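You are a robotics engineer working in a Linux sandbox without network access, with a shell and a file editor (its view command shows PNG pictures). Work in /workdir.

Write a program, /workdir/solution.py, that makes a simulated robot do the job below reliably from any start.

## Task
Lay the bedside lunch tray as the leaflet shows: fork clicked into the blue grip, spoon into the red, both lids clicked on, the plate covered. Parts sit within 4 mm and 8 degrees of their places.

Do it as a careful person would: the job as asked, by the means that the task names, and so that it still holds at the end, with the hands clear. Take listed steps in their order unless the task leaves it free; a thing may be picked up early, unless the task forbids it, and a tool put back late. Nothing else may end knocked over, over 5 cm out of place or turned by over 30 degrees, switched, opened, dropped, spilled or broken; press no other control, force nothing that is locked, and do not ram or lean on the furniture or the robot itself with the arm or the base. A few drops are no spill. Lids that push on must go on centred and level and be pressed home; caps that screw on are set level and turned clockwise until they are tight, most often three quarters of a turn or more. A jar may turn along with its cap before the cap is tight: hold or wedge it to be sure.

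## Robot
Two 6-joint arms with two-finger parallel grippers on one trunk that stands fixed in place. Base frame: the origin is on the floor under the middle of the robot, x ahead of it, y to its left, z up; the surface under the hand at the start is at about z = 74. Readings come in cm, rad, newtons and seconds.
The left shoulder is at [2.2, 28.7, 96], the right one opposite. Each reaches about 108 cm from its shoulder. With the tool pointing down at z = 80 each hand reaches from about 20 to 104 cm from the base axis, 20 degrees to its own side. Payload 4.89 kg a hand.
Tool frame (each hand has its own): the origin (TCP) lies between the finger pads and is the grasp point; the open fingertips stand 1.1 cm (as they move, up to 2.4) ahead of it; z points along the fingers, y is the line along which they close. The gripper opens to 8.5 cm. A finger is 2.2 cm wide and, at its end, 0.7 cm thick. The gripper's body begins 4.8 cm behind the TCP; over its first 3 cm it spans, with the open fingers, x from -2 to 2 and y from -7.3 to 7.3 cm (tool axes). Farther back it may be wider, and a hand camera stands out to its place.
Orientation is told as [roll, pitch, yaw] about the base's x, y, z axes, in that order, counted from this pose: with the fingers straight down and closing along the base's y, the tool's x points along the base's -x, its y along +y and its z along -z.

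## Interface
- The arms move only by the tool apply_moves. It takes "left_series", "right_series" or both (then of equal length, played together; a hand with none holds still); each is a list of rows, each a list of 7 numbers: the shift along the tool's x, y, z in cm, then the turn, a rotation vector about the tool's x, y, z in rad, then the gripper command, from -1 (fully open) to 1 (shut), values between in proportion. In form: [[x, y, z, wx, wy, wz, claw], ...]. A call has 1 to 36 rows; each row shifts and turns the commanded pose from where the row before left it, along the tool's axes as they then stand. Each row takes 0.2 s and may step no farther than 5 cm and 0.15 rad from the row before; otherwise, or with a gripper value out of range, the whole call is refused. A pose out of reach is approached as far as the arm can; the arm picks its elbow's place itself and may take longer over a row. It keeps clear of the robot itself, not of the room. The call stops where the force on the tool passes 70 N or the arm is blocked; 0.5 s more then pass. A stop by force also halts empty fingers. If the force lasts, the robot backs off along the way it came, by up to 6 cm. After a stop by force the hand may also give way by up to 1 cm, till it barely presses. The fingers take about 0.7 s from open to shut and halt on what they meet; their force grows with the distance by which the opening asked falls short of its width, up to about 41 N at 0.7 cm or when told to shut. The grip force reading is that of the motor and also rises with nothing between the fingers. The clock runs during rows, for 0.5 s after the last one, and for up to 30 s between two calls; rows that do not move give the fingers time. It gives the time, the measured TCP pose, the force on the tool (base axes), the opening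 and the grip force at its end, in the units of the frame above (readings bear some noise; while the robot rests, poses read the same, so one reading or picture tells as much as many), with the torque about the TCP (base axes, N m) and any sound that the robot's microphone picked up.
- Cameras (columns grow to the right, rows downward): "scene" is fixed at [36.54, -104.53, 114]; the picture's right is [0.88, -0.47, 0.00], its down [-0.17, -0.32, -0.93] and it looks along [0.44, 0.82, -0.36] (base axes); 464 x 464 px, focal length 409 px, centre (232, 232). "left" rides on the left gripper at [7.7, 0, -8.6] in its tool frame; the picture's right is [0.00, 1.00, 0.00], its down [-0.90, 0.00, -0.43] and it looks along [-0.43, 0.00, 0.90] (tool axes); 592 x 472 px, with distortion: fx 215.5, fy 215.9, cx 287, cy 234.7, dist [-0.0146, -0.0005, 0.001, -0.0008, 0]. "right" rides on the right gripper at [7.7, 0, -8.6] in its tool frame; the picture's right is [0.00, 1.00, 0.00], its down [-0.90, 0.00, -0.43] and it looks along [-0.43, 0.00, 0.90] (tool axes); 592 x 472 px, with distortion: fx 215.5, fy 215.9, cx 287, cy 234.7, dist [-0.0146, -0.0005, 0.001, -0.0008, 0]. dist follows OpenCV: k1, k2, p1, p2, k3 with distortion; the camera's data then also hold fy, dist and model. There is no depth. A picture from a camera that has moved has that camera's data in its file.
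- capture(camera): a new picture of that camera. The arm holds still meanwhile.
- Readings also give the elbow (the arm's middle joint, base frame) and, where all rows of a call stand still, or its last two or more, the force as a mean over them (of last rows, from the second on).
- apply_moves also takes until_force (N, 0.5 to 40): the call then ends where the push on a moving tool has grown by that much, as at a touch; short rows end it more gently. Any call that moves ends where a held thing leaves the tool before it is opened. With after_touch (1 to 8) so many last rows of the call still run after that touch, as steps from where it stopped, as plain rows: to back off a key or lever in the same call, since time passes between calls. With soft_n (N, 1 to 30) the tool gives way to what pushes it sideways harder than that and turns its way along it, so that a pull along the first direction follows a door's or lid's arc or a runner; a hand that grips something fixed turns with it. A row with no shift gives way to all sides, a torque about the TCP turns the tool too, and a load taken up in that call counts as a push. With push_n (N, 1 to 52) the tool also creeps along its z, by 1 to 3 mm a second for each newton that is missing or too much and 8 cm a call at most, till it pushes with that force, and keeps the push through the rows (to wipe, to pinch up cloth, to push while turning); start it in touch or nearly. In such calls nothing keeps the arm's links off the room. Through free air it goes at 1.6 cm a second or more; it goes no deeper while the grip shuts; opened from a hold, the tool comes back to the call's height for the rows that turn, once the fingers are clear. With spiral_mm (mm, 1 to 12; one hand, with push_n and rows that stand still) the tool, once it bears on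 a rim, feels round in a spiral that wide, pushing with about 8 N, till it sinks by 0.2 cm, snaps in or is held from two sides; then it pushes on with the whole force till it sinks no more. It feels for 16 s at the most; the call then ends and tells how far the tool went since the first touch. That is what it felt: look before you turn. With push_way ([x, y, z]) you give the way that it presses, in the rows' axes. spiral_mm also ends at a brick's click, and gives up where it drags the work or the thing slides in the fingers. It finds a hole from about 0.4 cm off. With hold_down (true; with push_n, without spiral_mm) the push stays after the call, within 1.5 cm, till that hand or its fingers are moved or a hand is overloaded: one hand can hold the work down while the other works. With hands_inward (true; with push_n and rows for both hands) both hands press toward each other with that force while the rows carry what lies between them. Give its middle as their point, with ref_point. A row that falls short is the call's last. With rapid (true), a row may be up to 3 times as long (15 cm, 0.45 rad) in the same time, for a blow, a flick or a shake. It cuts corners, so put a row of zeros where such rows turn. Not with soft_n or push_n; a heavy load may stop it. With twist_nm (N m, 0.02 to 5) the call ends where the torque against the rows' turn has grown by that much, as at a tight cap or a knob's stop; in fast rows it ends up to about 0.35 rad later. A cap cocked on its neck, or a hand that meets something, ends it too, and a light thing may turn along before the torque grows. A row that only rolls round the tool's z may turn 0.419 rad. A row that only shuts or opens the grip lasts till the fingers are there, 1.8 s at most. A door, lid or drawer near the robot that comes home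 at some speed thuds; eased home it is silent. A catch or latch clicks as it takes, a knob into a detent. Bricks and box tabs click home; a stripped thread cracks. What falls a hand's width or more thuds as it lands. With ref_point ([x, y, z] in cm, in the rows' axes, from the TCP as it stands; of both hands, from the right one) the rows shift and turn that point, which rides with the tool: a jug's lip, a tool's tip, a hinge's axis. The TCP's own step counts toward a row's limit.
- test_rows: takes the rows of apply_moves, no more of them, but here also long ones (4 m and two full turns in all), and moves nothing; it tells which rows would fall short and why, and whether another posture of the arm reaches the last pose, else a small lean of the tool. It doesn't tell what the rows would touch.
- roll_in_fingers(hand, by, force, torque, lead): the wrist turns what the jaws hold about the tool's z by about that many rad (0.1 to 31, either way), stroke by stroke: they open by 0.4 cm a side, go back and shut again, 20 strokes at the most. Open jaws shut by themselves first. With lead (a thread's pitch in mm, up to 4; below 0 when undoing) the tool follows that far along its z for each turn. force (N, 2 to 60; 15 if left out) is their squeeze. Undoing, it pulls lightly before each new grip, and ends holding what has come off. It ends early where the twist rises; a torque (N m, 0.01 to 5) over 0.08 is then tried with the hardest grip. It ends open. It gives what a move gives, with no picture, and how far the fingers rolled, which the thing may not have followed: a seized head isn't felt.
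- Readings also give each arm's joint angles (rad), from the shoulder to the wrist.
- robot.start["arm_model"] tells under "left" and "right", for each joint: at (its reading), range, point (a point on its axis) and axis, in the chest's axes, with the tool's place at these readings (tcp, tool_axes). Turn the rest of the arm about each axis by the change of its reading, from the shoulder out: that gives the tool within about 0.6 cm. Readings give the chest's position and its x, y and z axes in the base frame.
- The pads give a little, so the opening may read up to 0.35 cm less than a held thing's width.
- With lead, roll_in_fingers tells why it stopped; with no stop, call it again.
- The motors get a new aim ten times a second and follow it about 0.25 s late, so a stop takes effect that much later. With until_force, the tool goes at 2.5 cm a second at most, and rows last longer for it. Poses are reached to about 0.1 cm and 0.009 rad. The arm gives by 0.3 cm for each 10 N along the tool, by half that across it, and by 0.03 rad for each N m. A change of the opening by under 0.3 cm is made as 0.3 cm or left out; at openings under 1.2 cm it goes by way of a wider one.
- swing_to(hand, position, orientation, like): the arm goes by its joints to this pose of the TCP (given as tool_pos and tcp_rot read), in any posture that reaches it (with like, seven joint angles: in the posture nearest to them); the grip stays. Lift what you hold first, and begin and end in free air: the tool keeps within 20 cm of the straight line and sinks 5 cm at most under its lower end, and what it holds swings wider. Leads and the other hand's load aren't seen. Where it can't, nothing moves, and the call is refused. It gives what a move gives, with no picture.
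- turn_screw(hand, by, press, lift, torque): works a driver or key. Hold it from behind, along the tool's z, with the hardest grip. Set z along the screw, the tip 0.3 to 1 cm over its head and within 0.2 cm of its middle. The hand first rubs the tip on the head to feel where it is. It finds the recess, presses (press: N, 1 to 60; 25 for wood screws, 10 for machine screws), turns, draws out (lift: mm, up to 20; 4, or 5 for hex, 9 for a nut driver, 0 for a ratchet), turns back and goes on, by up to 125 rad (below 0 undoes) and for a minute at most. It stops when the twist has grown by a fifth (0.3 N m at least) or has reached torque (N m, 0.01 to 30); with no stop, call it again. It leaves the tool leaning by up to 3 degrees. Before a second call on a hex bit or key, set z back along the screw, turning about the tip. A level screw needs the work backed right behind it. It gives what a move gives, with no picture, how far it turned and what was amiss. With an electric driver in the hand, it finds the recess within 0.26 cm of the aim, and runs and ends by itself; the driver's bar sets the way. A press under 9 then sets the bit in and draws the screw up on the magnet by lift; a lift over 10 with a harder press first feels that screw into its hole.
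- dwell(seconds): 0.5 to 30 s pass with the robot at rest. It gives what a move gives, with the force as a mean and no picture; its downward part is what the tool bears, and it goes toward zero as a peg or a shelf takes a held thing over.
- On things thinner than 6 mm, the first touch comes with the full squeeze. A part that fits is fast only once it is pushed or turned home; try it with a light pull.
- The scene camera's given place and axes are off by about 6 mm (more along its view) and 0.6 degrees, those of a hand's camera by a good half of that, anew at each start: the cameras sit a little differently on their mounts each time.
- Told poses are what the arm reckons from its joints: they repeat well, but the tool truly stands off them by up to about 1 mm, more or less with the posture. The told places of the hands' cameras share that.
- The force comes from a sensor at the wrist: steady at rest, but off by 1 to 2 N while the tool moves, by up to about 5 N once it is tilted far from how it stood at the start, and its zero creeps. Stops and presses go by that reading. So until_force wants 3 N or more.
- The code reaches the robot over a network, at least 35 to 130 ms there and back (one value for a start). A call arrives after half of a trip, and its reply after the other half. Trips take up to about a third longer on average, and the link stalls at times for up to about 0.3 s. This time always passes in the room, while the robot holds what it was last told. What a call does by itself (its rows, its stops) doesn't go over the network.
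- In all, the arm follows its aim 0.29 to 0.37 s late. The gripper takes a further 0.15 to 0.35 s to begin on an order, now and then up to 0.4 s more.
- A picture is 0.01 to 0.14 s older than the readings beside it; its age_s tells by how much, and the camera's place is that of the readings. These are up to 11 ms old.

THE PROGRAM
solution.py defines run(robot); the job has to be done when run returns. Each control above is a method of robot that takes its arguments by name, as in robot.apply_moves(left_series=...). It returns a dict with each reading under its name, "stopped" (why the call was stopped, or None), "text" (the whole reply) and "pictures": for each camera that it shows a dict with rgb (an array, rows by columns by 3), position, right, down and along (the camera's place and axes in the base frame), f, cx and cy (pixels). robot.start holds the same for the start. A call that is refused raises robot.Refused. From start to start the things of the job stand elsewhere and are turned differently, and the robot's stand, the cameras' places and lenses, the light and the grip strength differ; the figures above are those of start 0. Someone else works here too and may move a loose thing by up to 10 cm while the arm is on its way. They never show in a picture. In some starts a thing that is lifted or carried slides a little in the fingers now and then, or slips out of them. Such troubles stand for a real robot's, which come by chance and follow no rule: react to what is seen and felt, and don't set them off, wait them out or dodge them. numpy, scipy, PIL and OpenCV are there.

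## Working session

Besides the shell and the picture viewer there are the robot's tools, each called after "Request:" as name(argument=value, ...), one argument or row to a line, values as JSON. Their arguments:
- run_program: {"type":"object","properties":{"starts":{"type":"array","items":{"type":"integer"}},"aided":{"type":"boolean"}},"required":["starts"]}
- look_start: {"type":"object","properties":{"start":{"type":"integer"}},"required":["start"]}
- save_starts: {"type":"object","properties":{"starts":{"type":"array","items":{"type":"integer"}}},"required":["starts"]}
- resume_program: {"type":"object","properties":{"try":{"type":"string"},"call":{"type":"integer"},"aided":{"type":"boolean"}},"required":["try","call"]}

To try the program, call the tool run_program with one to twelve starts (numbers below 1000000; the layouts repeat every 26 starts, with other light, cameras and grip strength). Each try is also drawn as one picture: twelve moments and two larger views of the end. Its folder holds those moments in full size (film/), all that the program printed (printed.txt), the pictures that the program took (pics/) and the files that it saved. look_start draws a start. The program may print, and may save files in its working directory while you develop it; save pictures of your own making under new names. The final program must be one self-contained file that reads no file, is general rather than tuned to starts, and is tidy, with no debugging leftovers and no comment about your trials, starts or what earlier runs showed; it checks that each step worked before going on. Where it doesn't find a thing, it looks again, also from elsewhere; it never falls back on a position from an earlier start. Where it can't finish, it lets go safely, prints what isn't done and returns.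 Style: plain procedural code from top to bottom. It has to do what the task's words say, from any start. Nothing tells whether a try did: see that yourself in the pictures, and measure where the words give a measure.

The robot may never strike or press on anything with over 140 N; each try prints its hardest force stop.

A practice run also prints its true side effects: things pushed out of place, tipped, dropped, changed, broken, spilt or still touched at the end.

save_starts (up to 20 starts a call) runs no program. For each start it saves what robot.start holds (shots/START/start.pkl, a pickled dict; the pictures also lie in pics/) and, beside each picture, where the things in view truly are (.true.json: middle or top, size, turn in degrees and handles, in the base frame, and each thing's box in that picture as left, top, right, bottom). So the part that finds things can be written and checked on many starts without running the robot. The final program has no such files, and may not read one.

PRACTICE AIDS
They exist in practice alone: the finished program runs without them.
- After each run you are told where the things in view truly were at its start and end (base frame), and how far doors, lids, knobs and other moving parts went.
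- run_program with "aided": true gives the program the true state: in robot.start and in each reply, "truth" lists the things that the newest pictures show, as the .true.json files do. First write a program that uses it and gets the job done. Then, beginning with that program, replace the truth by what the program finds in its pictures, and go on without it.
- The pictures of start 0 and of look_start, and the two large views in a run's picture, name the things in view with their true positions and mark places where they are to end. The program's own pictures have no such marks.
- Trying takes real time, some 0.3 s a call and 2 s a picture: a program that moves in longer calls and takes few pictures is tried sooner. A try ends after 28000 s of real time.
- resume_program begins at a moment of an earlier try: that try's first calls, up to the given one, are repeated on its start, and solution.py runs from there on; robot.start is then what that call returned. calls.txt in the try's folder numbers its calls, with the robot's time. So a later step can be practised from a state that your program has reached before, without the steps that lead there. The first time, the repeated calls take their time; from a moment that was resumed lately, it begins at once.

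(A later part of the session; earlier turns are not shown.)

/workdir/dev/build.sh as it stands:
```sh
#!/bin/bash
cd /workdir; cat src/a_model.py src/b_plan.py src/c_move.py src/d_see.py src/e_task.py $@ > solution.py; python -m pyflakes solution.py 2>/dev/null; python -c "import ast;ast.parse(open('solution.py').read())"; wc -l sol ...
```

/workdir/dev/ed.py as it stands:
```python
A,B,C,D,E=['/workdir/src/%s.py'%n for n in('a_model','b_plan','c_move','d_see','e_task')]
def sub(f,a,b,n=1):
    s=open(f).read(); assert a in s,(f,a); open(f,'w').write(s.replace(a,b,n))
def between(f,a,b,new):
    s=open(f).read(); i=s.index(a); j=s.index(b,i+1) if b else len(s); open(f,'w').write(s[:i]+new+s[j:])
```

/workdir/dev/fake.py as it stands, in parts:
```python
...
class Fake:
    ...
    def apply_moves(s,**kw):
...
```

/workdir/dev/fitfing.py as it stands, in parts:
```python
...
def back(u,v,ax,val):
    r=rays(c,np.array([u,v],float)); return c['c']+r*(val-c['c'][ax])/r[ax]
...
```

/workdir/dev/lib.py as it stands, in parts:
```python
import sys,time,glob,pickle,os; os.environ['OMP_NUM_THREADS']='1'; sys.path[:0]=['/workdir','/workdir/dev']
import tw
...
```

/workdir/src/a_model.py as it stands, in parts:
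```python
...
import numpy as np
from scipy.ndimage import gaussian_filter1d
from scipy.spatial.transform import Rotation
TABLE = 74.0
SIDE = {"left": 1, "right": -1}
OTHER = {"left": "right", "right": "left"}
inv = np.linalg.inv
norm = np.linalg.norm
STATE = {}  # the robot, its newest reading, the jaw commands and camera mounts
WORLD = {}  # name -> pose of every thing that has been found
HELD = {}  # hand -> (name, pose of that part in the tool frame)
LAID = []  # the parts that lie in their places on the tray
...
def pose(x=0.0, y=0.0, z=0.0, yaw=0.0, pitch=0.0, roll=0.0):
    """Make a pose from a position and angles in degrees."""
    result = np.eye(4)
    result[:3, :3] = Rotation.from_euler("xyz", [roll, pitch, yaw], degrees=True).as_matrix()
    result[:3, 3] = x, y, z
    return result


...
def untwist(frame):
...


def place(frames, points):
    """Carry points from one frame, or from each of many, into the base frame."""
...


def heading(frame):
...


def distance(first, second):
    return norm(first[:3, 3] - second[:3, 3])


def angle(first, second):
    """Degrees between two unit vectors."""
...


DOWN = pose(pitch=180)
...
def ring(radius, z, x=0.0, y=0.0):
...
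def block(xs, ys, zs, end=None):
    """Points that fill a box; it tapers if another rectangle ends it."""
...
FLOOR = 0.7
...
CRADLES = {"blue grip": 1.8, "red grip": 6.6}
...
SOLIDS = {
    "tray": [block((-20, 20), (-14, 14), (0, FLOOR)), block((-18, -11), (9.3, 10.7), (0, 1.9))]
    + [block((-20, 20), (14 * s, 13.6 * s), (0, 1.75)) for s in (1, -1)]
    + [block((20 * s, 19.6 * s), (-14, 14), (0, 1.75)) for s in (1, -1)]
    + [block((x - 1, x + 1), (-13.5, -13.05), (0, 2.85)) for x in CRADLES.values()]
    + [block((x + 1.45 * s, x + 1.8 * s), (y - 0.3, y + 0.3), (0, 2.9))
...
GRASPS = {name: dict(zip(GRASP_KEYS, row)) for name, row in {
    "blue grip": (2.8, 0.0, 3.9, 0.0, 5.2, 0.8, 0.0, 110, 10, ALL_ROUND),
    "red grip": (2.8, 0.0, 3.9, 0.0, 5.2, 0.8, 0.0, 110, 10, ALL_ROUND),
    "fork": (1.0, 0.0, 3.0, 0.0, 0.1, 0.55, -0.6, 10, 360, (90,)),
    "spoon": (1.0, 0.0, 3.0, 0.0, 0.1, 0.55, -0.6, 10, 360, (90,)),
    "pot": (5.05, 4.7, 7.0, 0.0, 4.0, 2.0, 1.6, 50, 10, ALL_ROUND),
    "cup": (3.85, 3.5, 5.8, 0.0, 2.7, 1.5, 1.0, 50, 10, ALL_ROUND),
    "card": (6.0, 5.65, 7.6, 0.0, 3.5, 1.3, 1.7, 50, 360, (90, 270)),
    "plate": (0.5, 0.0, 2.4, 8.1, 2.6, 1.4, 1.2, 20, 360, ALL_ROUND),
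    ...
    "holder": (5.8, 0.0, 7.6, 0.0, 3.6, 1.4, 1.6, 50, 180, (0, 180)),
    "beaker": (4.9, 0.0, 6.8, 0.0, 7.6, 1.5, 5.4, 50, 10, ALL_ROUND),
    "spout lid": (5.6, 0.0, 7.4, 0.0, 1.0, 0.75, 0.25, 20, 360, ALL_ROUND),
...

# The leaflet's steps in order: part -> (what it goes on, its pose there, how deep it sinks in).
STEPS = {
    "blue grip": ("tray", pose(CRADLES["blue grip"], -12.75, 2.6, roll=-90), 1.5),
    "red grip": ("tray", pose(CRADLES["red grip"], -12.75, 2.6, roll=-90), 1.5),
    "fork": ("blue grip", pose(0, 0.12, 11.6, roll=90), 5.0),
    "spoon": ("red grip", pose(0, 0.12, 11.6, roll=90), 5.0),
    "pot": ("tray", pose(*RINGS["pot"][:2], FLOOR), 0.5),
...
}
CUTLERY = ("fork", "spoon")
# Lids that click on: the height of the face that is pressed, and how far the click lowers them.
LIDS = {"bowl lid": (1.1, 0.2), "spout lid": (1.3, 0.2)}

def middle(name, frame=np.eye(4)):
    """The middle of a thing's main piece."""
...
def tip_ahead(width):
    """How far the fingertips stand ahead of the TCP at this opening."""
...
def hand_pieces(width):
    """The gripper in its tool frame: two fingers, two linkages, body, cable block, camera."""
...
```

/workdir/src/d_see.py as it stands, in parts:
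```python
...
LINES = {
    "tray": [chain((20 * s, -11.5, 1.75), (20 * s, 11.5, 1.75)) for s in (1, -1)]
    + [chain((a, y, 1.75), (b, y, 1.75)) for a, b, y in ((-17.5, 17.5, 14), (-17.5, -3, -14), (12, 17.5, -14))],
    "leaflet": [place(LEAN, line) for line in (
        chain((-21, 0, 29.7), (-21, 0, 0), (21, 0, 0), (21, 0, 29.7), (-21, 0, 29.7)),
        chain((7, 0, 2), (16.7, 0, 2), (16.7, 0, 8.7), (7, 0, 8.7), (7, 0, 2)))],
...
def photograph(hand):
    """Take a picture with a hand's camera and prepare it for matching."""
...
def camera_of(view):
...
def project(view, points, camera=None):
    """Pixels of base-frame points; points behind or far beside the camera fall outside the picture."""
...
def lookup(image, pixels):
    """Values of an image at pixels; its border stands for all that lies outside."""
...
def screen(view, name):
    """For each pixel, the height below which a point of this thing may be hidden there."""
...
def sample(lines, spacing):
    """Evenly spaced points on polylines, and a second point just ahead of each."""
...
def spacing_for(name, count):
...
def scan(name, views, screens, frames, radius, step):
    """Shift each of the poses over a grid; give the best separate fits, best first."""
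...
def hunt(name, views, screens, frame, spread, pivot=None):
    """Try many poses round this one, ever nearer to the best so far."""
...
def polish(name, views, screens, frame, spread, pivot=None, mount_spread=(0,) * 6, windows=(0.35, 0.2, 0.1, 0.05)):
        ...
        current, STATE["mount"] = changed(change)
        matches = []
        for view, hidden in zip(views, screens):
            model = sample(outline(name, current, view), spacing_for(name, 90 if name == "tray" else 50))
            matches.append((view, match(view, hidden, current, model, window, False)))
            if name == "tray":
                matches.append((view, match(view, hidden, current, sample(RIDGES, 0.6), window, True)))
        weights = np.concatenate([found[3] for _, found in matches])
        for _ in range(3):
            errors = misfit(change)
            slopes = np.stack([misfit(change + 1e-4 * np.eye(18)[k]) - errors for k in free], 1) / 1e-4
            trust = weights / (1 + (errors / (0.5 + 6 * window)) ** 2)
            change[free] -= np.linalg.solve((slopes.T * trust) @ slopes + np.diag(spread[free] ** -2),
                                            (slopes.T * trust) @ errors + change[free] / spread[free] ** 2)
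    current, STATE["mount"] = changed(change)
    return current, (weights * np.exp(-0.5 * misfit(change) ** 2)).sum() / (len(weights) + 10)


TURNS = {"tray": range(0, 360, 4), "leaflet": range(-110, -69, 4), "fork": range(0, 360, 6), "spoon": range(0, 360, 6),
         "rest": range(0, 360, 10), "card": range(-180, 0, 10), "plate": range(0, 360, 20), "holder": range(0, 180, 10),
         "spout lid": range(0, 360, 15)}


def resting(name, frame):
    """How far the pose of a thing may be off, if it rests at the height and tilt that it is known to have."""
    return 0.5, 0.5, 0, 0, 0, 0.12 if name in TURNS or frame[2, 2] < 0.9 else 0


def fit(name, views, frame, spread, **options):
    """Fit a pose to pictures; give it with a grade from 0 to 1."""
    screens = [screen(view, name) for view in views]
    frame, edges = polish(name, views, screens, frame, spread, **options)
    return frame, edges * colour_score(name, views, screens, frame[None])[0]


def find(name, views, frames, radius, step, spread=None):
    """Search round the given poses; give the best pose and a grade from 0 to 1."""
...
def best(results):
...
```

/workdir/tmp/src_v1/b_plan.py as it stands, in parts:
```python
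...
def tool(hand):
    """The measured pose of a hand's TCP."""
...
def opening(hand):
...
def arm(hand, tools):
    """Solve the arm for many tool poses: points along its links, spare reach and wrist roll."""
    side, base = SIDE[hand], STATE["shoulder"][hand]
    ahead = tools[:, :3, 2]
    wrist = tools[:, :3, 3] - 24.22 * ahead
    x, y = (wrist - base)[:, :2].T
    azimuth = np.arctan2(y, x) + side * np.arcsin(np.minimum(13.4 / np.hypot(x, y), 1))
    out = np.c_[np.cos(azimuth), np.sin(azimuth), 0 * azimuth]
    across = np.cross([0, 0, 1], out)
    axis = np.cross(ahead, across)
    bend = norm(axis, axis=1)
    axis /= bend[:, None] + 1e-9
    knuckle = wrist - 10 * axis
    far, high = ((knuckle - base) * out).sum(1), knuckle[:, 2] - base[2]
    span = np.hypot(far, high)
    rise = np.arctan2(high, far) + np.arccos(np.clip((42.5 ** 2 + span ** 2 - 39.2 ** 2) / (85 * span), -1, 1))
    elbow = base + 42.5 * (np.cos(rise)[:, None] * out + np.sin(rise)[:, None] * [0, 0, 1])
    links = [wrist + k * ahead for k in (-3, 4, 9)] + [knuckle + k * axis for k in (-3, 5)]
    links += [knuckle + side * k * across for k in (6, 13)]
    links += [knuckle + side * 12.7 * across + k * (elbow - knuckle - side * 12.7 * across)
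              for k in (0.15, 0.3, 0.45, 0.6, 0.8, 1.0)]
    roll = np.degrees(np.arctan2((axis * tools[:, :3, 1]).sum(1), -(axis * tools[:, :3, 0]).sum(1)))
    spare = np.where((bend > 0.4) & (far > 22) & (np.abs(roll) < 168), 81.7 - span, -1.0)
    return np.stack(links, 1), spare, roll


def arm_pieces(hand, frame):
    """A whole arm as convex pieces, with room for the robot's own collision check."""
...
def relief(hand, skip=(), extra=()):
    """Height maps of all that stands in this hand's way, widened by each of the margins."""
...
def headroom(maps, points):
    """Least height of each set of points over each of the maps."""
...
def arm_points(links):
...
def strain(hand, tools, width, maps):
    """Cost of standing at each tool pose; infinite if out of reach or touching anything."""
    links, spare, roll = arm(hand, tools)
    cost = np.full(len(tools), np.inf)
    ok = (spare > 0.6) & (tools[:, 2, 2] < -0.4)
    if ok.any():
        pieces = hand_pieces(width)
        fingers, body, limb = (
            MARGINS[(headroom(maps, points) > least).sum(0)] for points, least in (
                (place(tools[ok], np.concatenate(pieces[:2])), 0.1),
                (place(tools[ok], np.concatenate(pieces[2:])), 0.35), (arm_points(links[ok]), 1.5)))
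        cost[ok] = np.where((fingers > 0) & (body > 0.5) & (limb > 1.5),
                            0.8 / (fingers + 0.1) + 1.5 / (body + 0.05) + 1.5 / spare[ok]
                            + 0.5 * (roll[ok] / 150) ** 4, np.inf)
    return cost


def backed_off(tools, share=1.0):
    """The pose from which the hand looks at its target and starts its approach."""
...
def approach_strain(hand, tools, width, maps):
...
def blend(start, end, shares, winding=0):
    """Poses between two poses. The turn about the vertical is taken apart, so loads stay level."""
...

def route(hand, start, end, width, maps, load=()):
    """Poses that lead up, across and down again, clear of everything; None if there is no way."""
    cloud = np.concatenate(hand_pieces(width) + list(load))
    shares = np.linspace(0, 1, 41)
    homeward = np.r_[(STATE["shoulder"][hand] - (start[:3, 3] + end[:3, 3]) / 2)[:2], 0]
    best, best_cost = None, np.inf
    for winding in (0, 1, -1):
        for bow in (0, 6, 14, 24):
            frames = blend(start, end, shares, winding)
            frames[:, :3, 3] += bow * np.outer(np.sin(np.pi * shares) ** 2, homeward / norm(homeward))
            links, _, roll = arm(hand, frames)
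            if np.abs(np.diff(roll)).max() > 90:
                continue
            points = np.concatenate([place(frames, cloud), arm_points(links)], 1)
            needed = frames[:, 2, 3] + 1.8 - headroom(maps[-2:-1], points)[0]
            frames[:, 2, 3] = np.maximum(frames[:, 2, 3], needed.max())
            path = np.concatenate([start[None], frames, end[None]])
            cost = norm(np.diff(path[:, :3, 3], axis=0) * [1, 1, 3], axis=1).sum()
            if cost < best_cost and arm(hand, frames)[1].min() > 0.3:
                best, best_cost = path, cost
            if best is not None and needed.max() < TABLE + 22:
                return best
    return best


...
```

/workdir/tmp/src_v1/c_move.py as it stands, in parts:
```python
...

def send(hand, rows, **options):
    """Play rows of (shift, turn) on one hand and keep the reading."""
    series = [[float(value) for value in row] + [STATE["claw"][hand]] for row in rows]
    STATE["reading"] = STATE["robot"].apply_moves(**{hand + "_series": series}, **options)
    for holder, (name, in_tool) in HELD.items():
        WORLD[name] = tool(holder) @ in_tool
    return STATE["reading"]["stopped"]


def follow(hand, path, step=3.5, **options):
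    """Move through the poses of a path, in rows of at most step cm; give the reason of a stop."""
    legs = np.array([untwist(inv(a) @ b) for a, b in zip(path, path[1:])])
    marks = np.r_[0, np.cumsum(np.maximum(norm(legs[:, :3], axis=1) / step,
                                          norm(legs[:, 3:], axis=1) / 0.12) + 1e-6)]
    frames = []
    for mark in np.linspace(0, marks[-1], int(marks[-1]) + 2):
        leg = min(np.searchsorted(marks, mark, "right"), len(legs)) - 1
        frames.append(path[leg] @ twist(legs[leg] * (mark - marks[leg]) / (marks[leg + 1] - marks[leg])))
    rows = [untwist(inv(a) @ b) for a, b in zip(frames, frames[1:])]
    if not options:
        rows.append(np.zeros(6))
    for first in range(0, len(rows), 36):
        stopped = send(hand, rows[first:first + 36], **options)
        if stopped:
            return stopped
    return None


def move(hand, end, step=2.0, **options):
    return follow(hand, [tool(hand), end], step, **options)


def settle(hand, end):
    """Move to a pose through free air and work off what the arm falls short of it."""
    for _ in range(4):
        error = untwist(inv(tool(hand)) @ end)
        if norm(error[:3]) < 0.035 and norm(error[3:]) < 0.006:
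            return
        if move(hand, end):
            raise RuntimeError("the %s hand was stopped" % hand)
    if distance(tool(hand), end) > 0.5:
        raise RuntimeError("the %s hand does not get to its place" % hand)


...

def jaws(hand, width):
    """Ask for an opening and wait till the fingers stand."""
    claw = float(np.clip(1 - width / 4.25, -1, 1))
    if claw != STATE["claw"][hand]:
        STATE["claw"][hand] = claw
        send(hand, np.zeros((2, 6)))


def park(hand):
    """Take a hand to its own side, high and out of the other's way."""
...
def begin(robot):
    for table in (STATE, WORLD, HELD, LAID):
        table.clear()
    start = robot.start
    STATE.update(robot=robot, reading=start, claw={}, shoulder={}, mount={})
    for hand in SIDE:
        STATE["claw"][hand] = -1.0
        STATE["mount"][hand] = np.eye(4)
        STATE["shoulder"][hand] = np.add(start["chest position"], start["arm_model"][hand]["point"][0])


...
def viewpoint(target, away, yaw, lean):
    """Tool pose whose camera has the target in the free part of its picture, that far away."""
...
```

View /workdir/tmp/a.png

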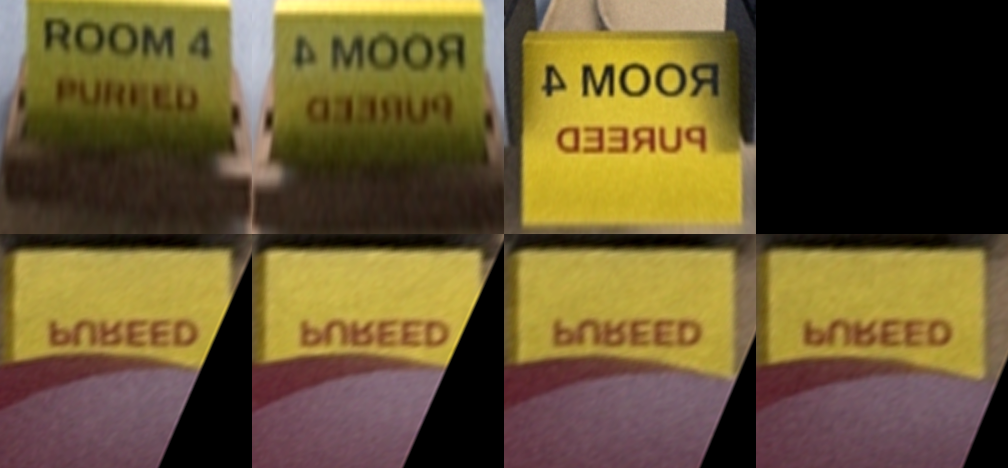

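```bash
cd /workdir/dev; cat > /tmp/e2.py <<'E'
import sys; sys.path.insert(0,'/workdir/dev')
from ed import *
sub(A,"from scipy.ndimage import gaussian_filter1d","from scipy.ndimage import gaussian_filter1d, maximum_filter1d")
sub(A,'"pot": (5.05, 4.7, 7.0, 0.0, 4.0, 2.0, 1.6, 50,','"pot": (5.05, 4.7, 7.0, 0.0, 4.0, 2.0, 1.6, 60,')
sub(A,'"cup": (3.85, 3.5, 5.8, 0.0, 2.7, 1.5, 1.0, 50,','"cup": (3.85, 3.5, 5.8, 0.0, 2.7, 1.5, 1.0, 60,')
sub(A,'"card": (6.0, 5.65, 7.6, 0.0, 3.5, 1.3, 1.7, 50,','"card": (6.0, 5.65, 7.6, 0.0, 3.5, 1.3, 1.7, 60,')
sub(A,'"beaker": (4.9, 0.0, 6.8, 0.0, 7.6, 1.5, 5.4, 50,','"beaker": (4.9, 0.0, 6.8, 0.0, 7.6, 1.5, 5.4, 60,')
sub(A,'''
# The leaflet's steps in order''','''# Long parts can also be taken this far from the usual point.
ALONG = {"blue grip": [(0, 0, -3), (0, 0, 3)], "red grip": [(0, 0, -3), (0, 0, 3)],
         "fork": [(0, -2.5, 0), (0, -5, 0)], "spoon": [(0, -2.5, 0), (0, -5, 0)], "beaker": [(0, 0, -2)]}

# The leaflet's steps in order''')
sub(B,'''    spare = np.where((bend > 0.4) & (far > 22) & (np.abs(roll) < 168), 81.7 - span, -1.0)
''','''    spare = np.min([81.7 - span, 12 * (bend - 0.35), 0.5 * (far - 21), 0.15 * (172 - np.abs(roll))], 0)
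''')
sub(B,'''    links, spare, roll = arm(hand, tools)
    cost''','''    links, spare, _ = arm(hand, tools)
    cost''')
sub(B,"np.concatenate(pieces[:2])), 0.1),","np.concatenate(pieces[:2])), 0.05),")
sub(B,'''0.8 / (fingers + 0.1) + 1.5 / (body + 0.05) + 1.5 / spare[ok]
                            + 0.5 * (roll[ok] / 150) ** 4, np.inf)''','''0.8 / (fingers + 0.1) + 1.5 / (body + 0.05) + 1.5 / spare[ok], np.inf)''')
between(B,'def route(',None,'''def detours(hand, start, end, shares):
    """Sideways offsets from the straight line, for each share of the way; the straight line comes first."""
    across = np.cross((end - start)[:3, 3], [0, 0, 1]) + 1e-6
    home = (STATE["shoulder"][hand] - (start + end)[:3, 3] / 2) * [1, 1, 0]
    bows = [size * home / norm(home) for size in (0, 6, 14, 24)]
    bows += [size * across / norm(across) * [1, 1, 0] for size in (4, -4, 9, -9, 15, -15, 22, -22)]
    return [np.outer(np.sin(np.pi * shape), bow) for shape in (shares, shares ** 2, 1 - (1 - shares) ** 2)
            for bow in bows]


def route(hand, start, end, width, maps, load=()):
    """Poses that lead from start to end clear of everything; None if there is no way.

    An empty hand goes high. A load is kept over the table, and goes round things rather than over them.
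    """
    cloud = np.concatenate(hand_pieces(width) + list(load))
    shares = np.linspace(0, 1, 51)
    ends = np.array([start, end])
    least_spare = min(0.2, arm(hand, ends)[1].min() - 0.1)
    best_path, best_cost = None, np.inf
    for winding in (0, 1, -1):
        straight = blend(start, end, shares, winding)
        swing = np.arccos(np.clip((straight[1:, :3, :3] * straight[:-1, :3, :3]).sum((1, 2)) / 2 - 0.5, -1, 1))
        for detour in detours(hand, start, end, shares):
            frames = straight.copy()
            frames[:, :3, 3] += detour
            links, _, roll = arm(hand, frames)
            if np.abs(np.diff(roll)).max() > 90:
                continue
            steps = np.r_[0, norm(np.diff(frames[:, :2, 3], axis=0), axis=1) + 5 * swing]
            gone = np.cumsum(steps)
            points = np.concatenate([place(frames, cloud), arm_points(links)], 1)
            needed = maximum_filter1d(frames[:, 2, 3] + 2.2 - headroom(maps[-2:-1], points)[0], 3)
            needed[[0, -1]] = np.maximum(needed[[0, -1]], ends[:, 2, 3])
            if not load:
                cruise = np.minimum(TABLE + 16, np.minimum(start[2, 3] + gone, end[2, 3] + gone[-1] - gone))
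                needed = np.max([needed, cruise, frames[:, 2, 3]], 0)
            frames[:, 2, 3] = (needed - 0.8 * np.abs(gone - gone[:, None])).max(1)
            path = np.concatenate([start[None], frames, end[None]])
            cost = gone[-1] + np.abs(np.diff(path[:, 2, 3])).sum()
            if load:
                fall = place(frames, np.concatenate(load))[..., 2].min(1) - TABLE
                inside = np.r_[ends[:, :2, 3], WORLD["tray"][:2, 3] + [(-8, -45), (25, 45)]]
                astray = norm(frames[:, :2, 3] - np.clip(frames[:, :2, 3], inside.min(0), inside.max(0)), axis=1)
                cost += steps @ ((fall / 3) ** 2 + 4 * astray)
            if cost < best_cost and arm(hand, frames)[1].min() > least_spare:
                best_path, best_cost = path, cost
                if not load and needed.max() < max(TABLE + 24, ends[:, 2, 3].max() + 1):
                    return best_path
    return best_path


def grasp_poses(spec, lean, out, along):
    """Tool poses, in the part's frame, that put the pads on the part; one for each spin."""
    slant = np.radians(min(abs(lean), 80))
    depth = min(spec["depth"], (spec["height"] - spec["floor"] - 1.1 * np.sin(slant)) / np.cos(slant))
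    grasp = pose(0, out, spec["height"], pitch=lean) @ DOWN @ pose(z=depth - tip_ahead(spec["width"]))
    return [pose(*along, yaw=spin) @ grasp for spin in spec["spins"]]


def plan(name, start, goal):
    """Choose a hand and a grasp that suit both ends of a transfer.

    Gives (hand, grasp in the part's frame, how much shallower than usual it is, the goal
    turned to suit the grasp), or None.
    """
    spec = GRASPS[name]
    spins = np.array(spec["spins"])
    turns = spins - spins[:, None]
    options = [(lean, out, along) for lean in range(-spec["lean"], spec["lean"] + 1, 10)
               for out in {spec["out"], -spec["out"]} for along in [(0, 0, 0)] + ALONG.get(name, [])]
    grasps = np.array([grasp_poses(spec, *option) for option in options]).reshape(-1, 4, 4)
    offside = np.repeat([norm(along) for _, _, along in options], len(spins))
    pads = np.repeat([np.add(along, (0, 0, spec["height"])) for _, _, along in options], len(spins), 0)
    fingers = np.concatenate(hand_pieces(spec["gap"])[:2] + hand_pieces(spec["width"])[:2])
    choices = []
    for hand in SIDE:
        maps = relief(hand, skip=[name])
        takes, puts = start @ grasps, goal @ grasps
        shy = np.maximum(0.08 - headroom(maps[:1], place(takes, fingers))[0], 0) / np.maximum(-takes[:, 2, 2], 0.1)
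        takes[:, :3, 3] -= shy[:, None] * takes[:, :3, 2]
        bite = place(start, pads)[:, 2] - place(takes, fingers)[..., 2].min(1)
        here = approach_strain(hand, takes, spec["gap"], maps) + 4 * (1 + takes[:, 2, 2]) + 2 * np.maximum(takes[:, 2, 0], 0)
        here += np.where((shy == 0) | (bite > (-0.2 if name in FLAT else 0.2)), 4 * shy + offside, np.inf)
        there = approach_strain(hand, puts, spec["width"] + 0.8, maps) + 4 * (1 + puts[:, 2, 2]) + 4 * np.abs(puts[:, 2, 1])
        jaw_axes = [tools[:, :3, 1].reshape(-1, len(spins), 3) for tools in (takes, puts)]
        swing = np.arccos(np.clip(jaw_axes[0] @ jaw_axes[1].transpose(0, 2, 1), -1, 1))
        costs = here.reshape(-1, len(spins), 1) + there.reshape(-1, 1, len(spins)) + 0.15 * swing
        costs = np.where(turns % spec["period"] == 0, costs, np.inf).reshape(-1, len(spins))
        for k in np.argsort(costs.min(1))[:8]:
            turn = pose(yaw=turns[k % len(spins), costs[k].argmin()])
            choices.append((costs[k].min(), hand, inv(start) @ takes[k], shy[k], goal @ turn, maps))
    for cost, hand, grasp, shy, end, maps in sorted(choices, key=lambda choice: choice[0]):
        load = [place(inv(grasp), piece) for piece in SOLIDS[name]]
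        if cost < np.inf and route(hand, start @ grasp, end @ grasp, spec["width"], maps, load) is not None:
            return hand, grasp, shy, end
    return None
''')
sub(A,'CUTLERY = ("fork", "spoon")\n','CUTLERY = ("fork", "spoon")\nFLAT = CUTLERY + ("card",)\n')

between(C,'def send(','def follow(','''def send(hand, rows, **options):
    """Play rows of (shift, turn) on one hand, keep the reading and see that nothing was lost."""
    series = [[float(value) for value in row] + [STATE["claw"][hand]] for row in rows]
    try:
        reading = STATE["reading"] = STATE["robot"].apply_moves(**{hand + "_series": series}, **options)
    except STATE["robot"].Refused as refusal:
        raise RuntimeError("a move was refused: %s" % refusal)
    STATE["clicks"] += "snap" in str(reading.get("heard"))
    for holder, (name, in_tool) in list(HELD.items()):
        WORLD[name] = tool(holder) @ in_tool
        if opening(holder) < 0.4 * GRASPS[name]["width"] or reading[holder + "_grip_force"] < 2:
            del HELD[holder]
            raise RuntimeError("the %s fell from the fingers" % name)
    return reading["stopped"]


''')
sub(C,'''def move(hand, end, step=2.0, **options):
    return follow(hand, [tool(hand), end], step, **options)
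''','''def move(hand, end, step=2.0, **options):
    """Go straight to a pose. Leaving a thing that was only pressed may read as its loss; that is no stop."""
    stopped = follow(hand, [tool(hand), end], step, **options)
    if stopped and "left the tool" in stopped:
        stopped = follow(hand, [tool(hand), end], step, **options)
    return stopped
''')
between(C,'    for _ in range(4):\n        error','def jaws(','''    for _ in range(3):
        error = untwist(inv(tool(hand)) @ end)
        if norm(error[:3]) < 0.06 and norm(error[3:]) < 0.008:
            return
        if move(hand, end):
            raise RuntimeError("the %s hand was stopped" % hand)
    if distance(tool(hand), end) > 0.5:
        raise RuntimeError("the %s hand does not get to its place" % hand)


def travel(hand, end):
    """Go to a pose past whatever stands between."""
    name, in_tool = HELD.get(hand, (None, None))
    load = [place(in_tool, piece) for piece in SOLIDS.get(name, ())]
    for _ in range(2):
        path = route(hand, tool(hand), end, opening(hand), relief(hand, skip=[name]), load)
        if path is None:
            raise RuntimeError("no free way for the %s hand" % hand)
        stopped = follow(hand, path, 2.0 if name else 4.0)
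        if not stopped and distance(tool(hand), end) < 3:
            return
        if "left the tool" not in str(stopped):
            break
    raise RuntimeError("the %s hand was stopped on its way" % hand)


''')
sub(C,"STATE.update(robot=robot, reading=start, claw={}, shoulder={}, mount={})","STATE.update(robot=robot, reading=start, clicks=0, claw={}, shoulder={}, mount={})")
E
python /tmp/e2.py
cat > ../src/e_task.py <<'E'


# ----------------------------------------------------------------- looking

FOUND = 0.27
LOOSE = ("leaflet", "plate", "cover", "holder", "bowl", "bowl lid", "spout lid", "blue grip", "red grip",
         "pot", "card", "beaker", "cup", "rest", "spoon", "fork")
FOOT = {"card": 0.8, "fork": 1.4, "spoon": 1.4}
TOPPLING = ("blue grip", "red grip", "card", "beaker", "cup", "pot", "holder")
OVERVIEW = ((68, 42, 0, 0), (88, 38, 0, -12), (86, 10, 0, -12), (68, 8, 0, 0))
SECOND_LOOK = ((58, 55, -30, -20), (76, 58, 0, -15), (78, 24, 0, -25), (56, 16, 0, -15))
ROUND_ABOUT = ((0, -25), (-75, -25), (75, -25), (0, 25), (-140, -20), (0, 0), (-35, -35), (35, -35), (0, -45))
WIDE = (0.8, 0.6, 0.4, 0.25, 0.15, 0.1, 0.05)
ANY_WAY = (0.6, 0.6, 0.6, 0.15, 0.15, 0.15)

# Parts whose outline is the same end for end: dark and light points that tell, and the turn that swaps the ends.
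HOLE = ring(0.25, 10), ring(0.95, 10), pose(z=10, roll=180)
MARKS = {"blue grip": HOLE, "red grip": HOLE,
         "card": (block((-2.2, 2.2), (0, 0), (3.6, 4.1)), block((-2.2, 2.2), (0, 0), (0.9, 1.4)), pose(z=5, pitch=180))}


def overview(stations=OVERVIEW):
    """Photograph the whole table from high above, each hand its own half."""
    views = []
    for hand, side in SIDE.items():
        park(OTHER[hand])
        for x, y, yaw, lean in stations:
            travel(hand, pose(x, y * side, 107, yaw * side, lean) @ DOWN)
            views.append(photograph(hand))
    park("right")
    return views


def look_at(hand, target, away, stations, count=4):
    """Photograph a point from the first few of the stations (yaw, lean) that the hand can take."""
    views = []
    park(OTHER[hand])
    maps = relief(hand)
    for yaw, lean in stations:
        end = viewpoint(target, away, yaw * SIDE[hand], lean)
        if (len(views) < count and np.isfinite(strain(hand, end[None], opening(hand), maps)[0])
                and route(hand, tool(hand), end, opening(hand), maps) is not None):
            travel(hand, end)
            views.append(photograph(hand))
    return views


def look_round(target, away):
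    """Photograph a point from several sides, with the nearer hand."""
    hand = "left" if target[1] > 0 else "right"
    park(OTHER[hand])
    jaws(hand, 8.5)
    return look_at(hand, target, away, ROUND_ABOUT)


def note(name, frame):
    """Keep a thing's pose; what lies on the tray goes with the tray, and a standing card has its stand."""
    if name == "tray":
        for part in LAID:
            WORLD[part] = frame @ inv(WORLD["tray"]) @ WORLD[part]
    elif name == "card" and frame[2, 2] > 0.99 and np.abs((inv(WORLD["tray"]) @ frame)[:2, 3] / (20, 14)).max() > 1:
        WORLD["stand"] = frame @ pose(z=-FOOT["card"])
    WORLD[name] = frame


def postures(name):
    """The ways in which a thing can come to rest at the origin."""
    ways = [pose(yaw=yaw) for yaw in TURNS.get(name, (0,))]
    if name in TOPPLING:
        flat = pose(z=SOLIDS[name][0][:, 1].max(), roll=90) @ pose(*-middle(name))
        ways += [pose(yaw=yaw) @ flat for yaw in range(0, 180 if name in MARKS else 360, 12)]
    return ways


def calibrate(views, tray):
    """Fit the tray and, with it, how the cameras sit on their mounts."""
    return fit("tray", views, tray, (2, 2, 0, 0, 0, 0.1), mount_spread=(0.5,) * 3 + (0.01,) * 3, windows=WIDE)


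def find_tray(views):
    """Search the middle of the table for the tray; give a rough pose."""
    screens = [screen(view, "tray") for view in views]
    for rough in scan("tray", views, screens, [pose(72, 0, TABLE, yaw) for yaw in range(0, 360, 10)], 28, 1.3)[:1]:
        ways = [rough @ pose(yaw=yaw + flip) for yaw in range(-6, 7, 2) for flip in (0, 180)]
        for closer in scan("tray", views, screens, ways, 2, 0.4)[:1]:
            return closer
    raise RuntimeError("the tray is not found")


def find_set_out(name, views):
    """Search the whole table for a thing that stands as it was set out; give its pose and the grade."""
    turns, z = TURNS.get(name, (0,)), TABLE + FOOT.get(name, 0)
    if name == "leaflet":
        return find(name, views, [pose(102, 0, z, yaw) for yaw in turns], 30, 1.0)
    if name in CUTLERY and "rest" in WORLD:
        return find(name, views, [WORLD["rest"] @ pose(z=FOOT[name], yaw=yaw) for yaw in range(-12, 13, 4)], 4, 0.3)
    return best(find(name, views, [pose(79, y, z, yaw) for yaw in turns], 37, 0.7) for y in (-35, 35))


def survey():
    """Find the tray and every loose thing, and calibrate both cameras on the tray."""
    views = []
    WORLD.clear()
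    for stations in (OVERVIEW, SECOND_LOOK):
        views += overview(stations)
        tray, grade = calibrate(views, find_tray(views))
        if grade > FOUND:
            note("tray", tray)
            for name in [name for name in LOOSE if name not in WORLD]:
                frame, grade = find_set_out(name, views)
                if grade > FOUND:
                    note(name, frame)
            if WORLD.keys() >= set(LOOSE):
                break
    if "tray" not in WORLD:
        raise RuntimeError("the tray is not found")
    close = [view for hand in ("right", "left") for view in
             look_at(hand, WORLD["tray"][:3, 3], 24, ((-60, -20), (0, -5), (110, -5), (-130, -10)))]
    note("tray", calibrate(views + close, WORLD["tray"])[0])
    for name in WORLD.keys() & set(LOOSE):
        note(name, fit(name, views, WORLD[name], resting(name, WORLD[name]), windows=WIDE)[0])


def right_way_round(name, views, frame):
    """Turn a pose end for end if the part's dark mark shows at the other end."""
    dark, light, swap = MARKS[name]
    votes = []
    for way in (frame, frame @ swap):
        votes.append(0.0)
        for view in views:
            points = [place(way, dark), place(way, light)]
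            sight = camera_of(view)[:3, 3] - points[0][0]
            facing = abs(sight @ way[:3, 1]) if name == "card" else sight @ way[:3, 2]
            free = lookup(screen(view, name), project(view, points[0])) < points[0][:, 2]
            if facing > 0.25 * norm(sight) and free.all():
                low, high = (lookup(view["tone"][..., 0], project(view, part)).mean() + 10 for part in points)
                votes[-1] += np.log(high / low) - 0.1
    return frame if votes[0] >= votes[1] else frame @ swap


def search(name):
    """Find a part that is not where it was: near that place, however it lies, or else anywhere."""
    last = WORLD.pop(name, None)
    frame, grade = None, 0.0
    if last is not None:
        x, y = middle(name, last)[:2]
        views = look_round((x, y, TABLE + 2), 28)
        frames = [pose(x, y, TABLE + z) @ way for z in (0.1, 0.8, 1.6, 2.6, 4.0) for way in postures(name)]
        frame, grade = best([find(name, views, frames, 12, 0.6, ANY_WAY), find(name, views, [last], 3, 0.5, ANY_WAY)])
    if grade < 0.4:
        views = overview()
        frame, grade = best([(frame, grade)] + [
            find(name, views, [pose(79, y, TABLE + z) @ way for way in postures(name)], 37, 0.7, ANY_WAY)
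            for y in (-35, 35) for z in (0, FOOT.get(name, FLOOR))])
    if grade > FOUND - 0.07:
        WORLD[name] = frame
        views = look_round(middle(name, frame), 20)
        frame, grade = find(name, views, [frame @ pose(yaw=yaw) for yaw in twirls(name)], 1.5, 0.3, ANY_WAY)
    if grade < FOUND:
        WORLD.pop(name, None)
        raise RuntimeError("the %s is not found" % name)
    if name in MARKS and abs(frame[2, 2]) < 0.8:
        frame = right_way_round(name, views, frame)
    if name == "card" and last is not None and frame[:3, 0] @ last[:3, 0] < 0:
        frame = frame @ pose(yaw=180)
    note(name, pose(*frame[:3, 3], heading(frame)) if frame[2, 2] > np.cos(np.radians(3)) else frame)


def twirls(name):
    """Turns about a part's own axis that leave its outline much the same."""
    return TURNS[name] if name in ("plate", "holder", "spout lid") else (0,)


def recheck(name, view):
    """Correct a resting part's pose from a close picture; give how far it was off, in cm."""
    before = WORLD[name]
    frame, grade = fit(name, [view], before, resting(name, before))
    other, other_grade = find(name, [view], [before @ pose(yaw=yaw) for yaw in twirls(name)], 2.5, 0.3)
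    if other_grade > 1.05 * grade:
        frame, grade = other, other_grade
    if grade < FOUND:
        raise RuntimeError("the %s is not where it was" % name)
    note(name, frame)
    return distance(before, frame) + 3 * norm(untwist(inv(before) @ frame)[3:])


def recheck_load(hand):
    """See how the held part sits in the fingers, and whether it has slid; give the picture."""
    view = photograph(hand)
    name = HELD[hand][0]
    pads, firm = tool(hand) @ pose(z=1.5), (0.15, 0.05, 0.15, 0.02, 0.03, 0.03)
    slid = hunt(name, [view], [screen(view, name)], WORLD[name], (0.9, 0, 0.9, 0, 0.15, 0), pads)
    (frame, grade), (other, other_grade) = (fit(name, [view], guess, firm, pivot=pads) for guess in (WORLD[name], slid))
    if other_grade > 1.1 * grade:
        frame, grade = other, other_grade
    if grade > FOUND:
        HELD[hand] = name, inv(tool(hand)) @ frame
        WORLD[name] = frame
    return view


def covered(name):
    return any(STEPS[part][0] == name for part in LAID)


def gone(name, view):
    """Tell whether a picture that should show a thing plainly does not."""
    points = place(WORLD[name], sample(LINES[name], spacing_for(name, 40))[0])
    plain = (lookup(screen(view, name), project(view, points)) < points[:, 2]).mean() > (0.35 if name == "tray" else 0.7)
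    return (plain and distance(camera_of(view), WORLD[name]) < 48
            and fit(name, [view], WORLD[name], resting(name, WORLD[name]))[1] < FOUND - 0.07)


def watch(view, target):
    """Find again whatever has left its place, by this picture; tell whether anything had."""
    names = [name for name in WORLD.keys() - {target, "rest", "stand"} if not covered(name) and gone(name, view)]
    for name in names:
        if name == "leaflet":
            frame, grade = find_set_out(name, overview())
            WORLD[name] = frame if grade > FOUND else WORLD[name]
        elif name == "tray" or name in LAID:
            inspect()
        else:
            search(name)
    return bool(names)


def goal_of(name):
    base, local, _ = STEPS[name]
    return WORLD[base] @ local


def misplaced(name):
    """How far a part lies from its place, as a share of the 4 mm and 8 degrees that are allowed."""
    error = inv(goal_of(name)) @ WORLD[name]
    shift = middle(name, WORLD[name]) - middle(name, goal_of(name))
    if name in CRADLES and not covered(name):
        shift -= np.clip(shift @ WORLD[name][:3, 2], -0.3, 0.6) * WORLD[name][:3, 2]
    period = GRASPS[name]["period"]
    turn = abs((heading(error) + period / 2) % period - period / 2) if period > 10 else 0
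    return max(norm(shift * [1, 1, 0.7]) / 0.4, turn / 8, angle(error[:3, 2], (0, 0, 1)) / 8)


def inspect():
    """Measure the tray again and see that what was laid on it is still in place."""
    views = look_round(WORLD["tray"][:3, 3], 27)
    tray, grade = fit("tray", views, WORLD["tray"], (0.5, 0.5, 0, 0, 0, 0.03), windows=WIDE)
    if grade < 0.4:
        note("tray", find_tray(overview()))
        views = look_round(WORLD["tray"][:3, 3], 27)
        tray, grade = fit("tray", views, WORLD["tray"], (1, 1, 0, 0, 0, 0.05), windows=WIDE)
    note("tray", tray)
    for name in [name for name in LAID if not covered(name)]:
        frame, grade = fit(name, views, WORLD[name], resting(name, WORLD[name]))
        WORLD[name] = frame if grade > FOUND else WORLD[name]
        if name not in CUTLERY + tuple(LIDS) and (grade < FOUND or misplaced(name) > 1):
            LAID.remove(name)


# ---------------------------------------------------------------- handling

NUDGES = ((0, 0), (0, 0), (0, 0.17), (0, -0.17), (0.17, 0), (-0.17, 0),
          (0.25, 0.25), (-0.25, -0.25), (0.25, -0.25), (-0.25, 0.25), (0, 0))


def take(name, goal):
    """Grasp a part so that it can go to a goal; give the hand, and the goal turned to suit the grasp."""
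    spec = GRASPS[name]
    watched = 0
    for _ in range(7):
        choice = plan(name, WORLD[name], goal())
        if choice is None:
            raise RuntimeError("no hand can take the %s to its place" % name)
        hand, grasp, shy, end = choice
        park(OTHER[hand])
        if watched == 0:
            watched = 1
            views = look_at(hand, (WORLD[name] + end)[:3, 3] / 2, 36, ((0, 0), (0, -20), (-40, -30)), 1)
            if any(watch(view, name) for view in views):
                continue
        jaws(hand, spec["gap"])
        travel(hand, backed_off(WORLD[name] @ grasp))
        if recheck(name, photograph(hand)) > 0.8:
            continue
        settle(hand, backed_off(WORLD[name] @ grasp, 0.8))
        view = photograph(hand)
        if recheck(name, view) > 0.25:
            continue
        if watched < 3 and watch(view, name):
            watched += 1
            continue
        aim = WORLD[name] @ grasp @ pose(z=min(shy, 0.3))
        if not move(hand, aim, 0.6, until_force=4):
            settle(hand, aim)
        if distance(tool(hand), aim) < 0.3 + min(shy, 0.4):
            jaws(hand, spec["squeeze"])
            if abs(opening(hand) - spec["width"]) < min(0.5, 0.6 * spec["width"]):
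                in_tool = inv(grasp)
                in_tool[2, 3] = (inv(tool(hand)) @ WORLD[name])[2, 3]
                HELD[hand] = name, in_tool
                STATE["origin"] = WORLD[name] = tool(hand) @ in_tool
                return hand, end
            jaws(hand, spec["gap"])
        move(hand, backed_off(tool(hand)))
        break
    raise RuntimeError("the %s could not be grasped" % name)


def lift(hand):
    move(hand, pose(z=2.5) @ tool(hand), 1.0)
    recheck_load(hand)


def let_go(hand):
    """Open the fingers a little and draw them back."""
    name, _ = HELD.pop(hand)
    jaws(hand, GRASPS[name]["width"] + 0.8)
    move(hand, backed_off(tool(hand), 0.5), 1.0)
    jaws(hand, GRASPS[name]["gap"])
    move(hand, backed_off(tool(hand), 0.5))


def put(hand, goal, depth):
    """Lower the held part into its place, feeling for the way in, and let go."""
    name = HELD[hand][0]

    def aim(x, y, z):
        return pose(*WORLD["tray"][:3, :3] @ (x, y, z)) @ goal @ inv(HELD[hand][1])

    travel(hand, aim(0, 0, depth + 1.5))
    for count, (x, y) in enumerate(NUDGES, 1):
        if gone("tray", recheck_load(hand)):
            raise RuntimeError("the tray is not where it was")
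        settle(hand, aim(x, y, depth + 0.5))
        move(hand, aim(x, y, -0.7), 0.2, until_force=3)
        if tool(hand)[2, 3] < aim(x, y, 0.3 if count < len(NUDGES) else 0.9)[2, 3]:
            return let_go(hand)
        move(hand, aim(x, y, depth + 1.2), 1.0)
    raise RuntimeError("the %s does not go into its place" % name)


def put_back(hand):
    """Set the held part down where it was taken, or else where it is."""
    try:
        travel(hand, pose(z=2.0) @ STATE["origin"] @ inv(HELD[hand][1]))
    finally:
        if hand in HELD:
            move(hand, pose(z=TABLE - tool(hand)[2, 3]) @ tool(hand), 0.3, until_force=3)
            let_go(hand)


def stopovers(name):
    """Places for a part that no single grasp takes to its goal, likeliest first."""
    if name in CRADLES:
        yield goal_of(name) @ HOLE[2], STEPS[name][2]
    spots = np.array([(x, y, TABLE) for x in range(-6, 30, 3) for y in range(-48, 49, 3)]) + WORLD["tray"][:3, 3] * [1, 0, 0]
    room = norm(np.concatenate(SOLIDS[name]) - middle(name), axis=1).max() + 1.5
    around_spots = spots[:, None] + np.concatenate([ring(radius, 0.1) for radius in np.linspace(0, room, 6)])
    spots = spots[headroom(relief("left", skip=[name])[2:3], around_spots)[0] > 0]
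    spots = spots[np.argsort(norm(spots - (WORLD[name] + goal_of(name))[:3, 3] / 2, axis=1))]
    ways = [way for way in postures(name) if (way[2, 2] > 0.9) != (name == "card")]
    for spot in spots[:24:8]:
        for way in ways[::len(ways) // 4 + 1]:
            yield pose(*spot) @ way, 0.3


def make_takeable(name):
    """Where no grasp suits both a part's present pose and its goal, set it down elsewhere first."""
    if plan(name, WORLD[name], goal_of(name)) is None:
        for stop, depth in stopovers(name):
            if plan(name, WORLD[name], stop) is not None and plan(name, stop, goal_of(name)) is not None:
                hand, end = take(name, lambda: stop)
                lift(hand)
                put(hand, end, depth)
                recheck(name, photograph(hand))
                return park(hand)


def hold_tray(hand, clear_of):
    """Press the tray onto the table with closed fingertips, out of the other hand's way."""
    maps = relief(hand, extra=clear_of)
    spots = np.array([(u, v, FLOOR + 1.0) for u in range(-16, 17, 2) for v in range(-9, 6, 2)])
    ways = [pose(yaw=yaw * SIDE[hand], pitch=-lean) @ DOWN @ pose(z=-tip_ahead(0))
            for yaw in (-90, -60, -30) for lean in (20, 30, 40)]
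    tools = np.array([pose(*tip) @ way for tip in place(WORLD["tray"], spots) for way in ways])
    costs = approach_strain(hand, pose(z=-0.5) @ tools, 0.0, maps)
    costs += 0.1 * norm(tools[:, :2, 3] - tool(OTHER[hand])[:2, 3], axis=1)
    if not np.isfinite(costs.min()):
        raise RuntimeError("no room to hold the tray")
    end = tools[costs.argmin()]
    jaws(hand, 0.0)
    travel(hand, backed_off(end))
    move(hand, end)
    if not move(hand, pose(z=-1.4) @ end, 0.2, until_force=4):
        raise RuntimeError("the tray is not felt")
    send(hand, np.zeros((5, 6)), push_n=30, push_way=[float(k) for k in -end[2, :3]], hold_down=True)


def push_till_click(hand, way, most):
    """Push in small steps along a direction; tell whether it clicked before the force got that high."""
    rest, clicks = np.array(STATE["reading"][hand + "_wrist_force"]), STATE["clicks"]
    row = np.r_[0.12 * way @ tool(hand)[:3, :3], 0, 0, 0]
    for _ in range(30):
        send(hand, [row])
        force = (rest - STATE["reading"][hand + "_wrist_force"]) @ way
        if STATE["clicks"] > clicks or force > most:
            break
    send(hand, [-row * force / 6])
    return STATE["clicks"] > clicks


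def thread(hand, name):
    """Bring the held cutlery's handle into the mouth of its grip and slide it in till it meets the catch."""
    grip, _, depth = STEPS[name]

    def aim(x, y, z):
        return goal_of(name) @ pose(x, y, z) @ inv(HELD[hand][1])

    travel(hand, aim(0, depth + 1.5, 1.0))
    hold_tray(OTHER[hand], arm_pieces(hand, aim(0, 0, 0)))
    for x, z in NUDGES:
        recheck(grip, recheck_load(hand))
        settle(hand, aim(x, depth + 0.6, 1.5 * z))
        move(hand, aim(x, 0.5, 1.5 * z), 0.3, until_force=4)
        if distance(tool(hand), aim(0, 0, 0)) < 2.0:
            return
        move(hand, aim(x, depth + 1.2, 1.5 * z), 0.5)
    raise RuntimeError("the %s does not go into its grip" % name)


def insert(name):
    """Click a piece of cutlery into its grip while the other hand holds the tray."""
    x, y, z = (inv(goal_of(name)) @ WORLD[name])[:3, 3]
    started = np.hypot(x, z) < 0.7 and -1 < y < 3.5 and angle(WORLD[name][:3, 1], goal_of(name)[:3, 1]) < 12
    if not started:
        make_takeable(name)
    hand, _ = take(name, lambda: WORLD[name] if started else goal_of(name))
    if started:
        hold_tray(OTHER[hand], arm_pieces(hand, tool(hand)))
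    else:
        lift(hand)
        thread(hand, name)
    clicked = push_till_click(hand, -goal_of(name)[:3, 1], 28)
    let_go(hand)
    move(OTHER[hand], pose(z=2.0) @ backed_off(tool(OTHER[hand])))
    view = photograph(hand)
    recheck(STEPS[name][0], view)
    if not clicked:
        raise RuntimeError("the %s did not click into its grip" % name)
    WORLD[name] = goal_of(name)


def press_lid(name):
    """Press a lid home with a fingertip on either side of its knob or spout."""
    height, drop = LIDS[name]
    width = 3.4
    turns = (0, 180) if name == "spout lid" else range(0, 360, 15)
    tools = np.array([WORLD[name] @ pose(z=height + 0.4, yaw=90 + yaw) @ DOWN @ pose(z=-tip_ahead(width)) for yaw in turns])
    for hand in sorted(SIDE, key=lambda side: distance(tool(side), WORLD[name])):
        costs = approach_strain(hand, tools, width, relief(hand, skip=[name]))
        if np.isfinite(costs.min()):
            break
        park(hand)
    else:
        raise RuntimeError("the %s cannot be reached" % name)
    end = tools[costs.argmin()]
    park(OTHER[hand])
    jaws(hand, width)
    travel(hand, pose(z=4.0) @ end)
    settle(hand, end)
    clicked = push_till_click(hand, np.array([0, 0, -1.0]), 52)
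    move(hand, backed_off(end), 1.0)
    if not clicked:
        raise RuntimeError("the %s did not click on" % name)
    WORLD[name] = WORLD[name] @ pose(z=-drop)


def lay(name, again):
    """Do one step of the leaflet; on a later attempt, first see where things have got to."""
    for hand in list(HELD):
        put_back(hand)
    if again or name not in WORLD:
        search(name)
    if again:
        inspect()
    for hand in SIDE:
        park(hand)
    if name in CUTLERY:
        return insert(name)
    if misplaced(name) > 0.9 or name in LIDS and again > 2:
        make_takeable(name)
        hand, end = take(name, lambda: goal_of(name))
        lift(hand)
        put(hand, end, STEPS[name][2])
        recheck(name, photograph(hand))
        if misplaced(name) > 0.8:
            raise RuntimeError("the %s is not quite in its place" % name)
    if name in LIDS:
        press_lid(name)


def attempt(step, *arguments):
    """Run a step and tell whether it worked."""
    try:
        step(*arguments)
    except RuntimeError as problem:
        print("%.0f s: %s" % (STATE["reading"]["t"], problem))
        return False
    return True


def lay_all(tries):
    """Work through the steps that are still to do, each as soon as what it rests on is laid."""
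    while True:
        due = [name for name, (base, _, _) in STEPS.items()
               if name not in LAID and base in LAID + ["tray"] and tries[name] < 8]
        if not due:
            return
        tries[due[0]] += 1
        if attempt(lay, due[0], tries[due[0]] - 1):
            LAID.append(due[0])
            if due[0] == CUTLERY[-1]:
                attempt(inspect)


def run(robot):
    begin(robot)
    if attempt(survey) or attempt(survey):
        tries = dict.fromkeys(STEPS, 0)
        for _ in range(3):
            lay_all(tries)
            for hand in list(HELD):
                attempt(put_back, hand)
            laid = len(LAID)
            if attempt(inspect) and len(LAID) == laid:
                break
    for hand in SIDE:
        attempt(park, hand)
    left_over = [name for name in STEPS if name not in LAID or misplaced(name) > 1]
    print("not done: " + ", ".join(left_over) if left_over else "the tray is laid")
E
./build.sh; cat t_plan1.py; cat fake.py | head -50
```

```text
1414 solution.py
from carve import *
def state_before(d,name):
    S=snaps(d); k=list(STEPS).index(name)
    s=[s for s in S if ('lay:'+name) in s['tag'] or any('lay:'+n in s['tag'] for n in list(STEPS)[k+1:])][0]
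    restore(s); HELD.clear(); STATE['reading']=dict(s['reading'])
    for h in SIDE: STATE['reading'][h+'_tool_pos']=[46,50*SIDE[h],103]; STATE['reading'][h+'_tcp_rot']=[0,0,0]
    STATE['shoulder']={h:np.array(pickle.load(open('../shots/0/start.pkl','rb'))['arm_model'][h]['point'][0])+[0,0,96] for h in SIDE}
    return S
if __name__=='__main__':
  for d in('../runs/020_start0','../runs/020_start1'):
    S=state_before(d,'card'); name='card'; spec=GRASPS[name]; print(STATE['shoulder'])
    T={}
    for s in S: T.update(truths(s))
    print(*[(n,WORLD[n][:3,3].round(1).tolist(),round(heading(WORLD[n])),T[n][:3,3].round(1).tolist() if n in T else '') for n in('card','stand','leaflet')])
    for hand in SIDE:
        maps=relief(hand,skip=[name])
        for spin in spec['spins']:
            G=np.array([grasp_pose(spec,spin,l,0) for l in range(-50,51,10)])
            print(hand,spin,approach_strain(hand,WORLD[name]@G,spec['gap'],maps).round(0),approach_strain(hand,goal_of(name)@G,spec['width']+.8,maps).round(0))
import pickle,numpy as np
from scipy.spatial.transform import Rotation as Rot
class Fake:
    def __init__(s,start):
        s.start=pickle.load(open(f'/workdir/shots/{start}/start.pkl','rb')); s.r=dict(s.start); s.rows=0; s.calls=0; s.s=start
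    def apply_moves(s,**kw):
        s.r=dict(s.r); s.calls+=1
        for h in('left','right'):
            rows=kw.get(h+'_series')
            if not rows: continue
            assert len(rows)<=36
            R=Rot.from_euler('xyz',s.r[h+'_tcp_rot']).as_matrix()@np.diag([-1.,1,-1]); p=np.array(s.r[h+'_tool_pos'],float)
            for row in rows:
                assert np.linalg.norm(row[:3])<=5 and np.linalg.norm(row[3:6])<=.15,row
                p=p+R@row[:3]; R=R@Rot.from_rotvec(row[3:6]).as_matrix(); s.rows+=1
            s.r[h+'_tool_pos']=p.tolist(); s.r[h+'_tcp_rot']=Rot.from_matrix(R@np.diag([-1.,1,-1])).as_euler('xyz').tolist(); s.r[h+'_grip_width']=4.25*(1-row[6])
        return s.r
    def capture(s,camera):
        from layouts import truth
        return dict(pictures={camera:{}},truth=truth(s.s))
```

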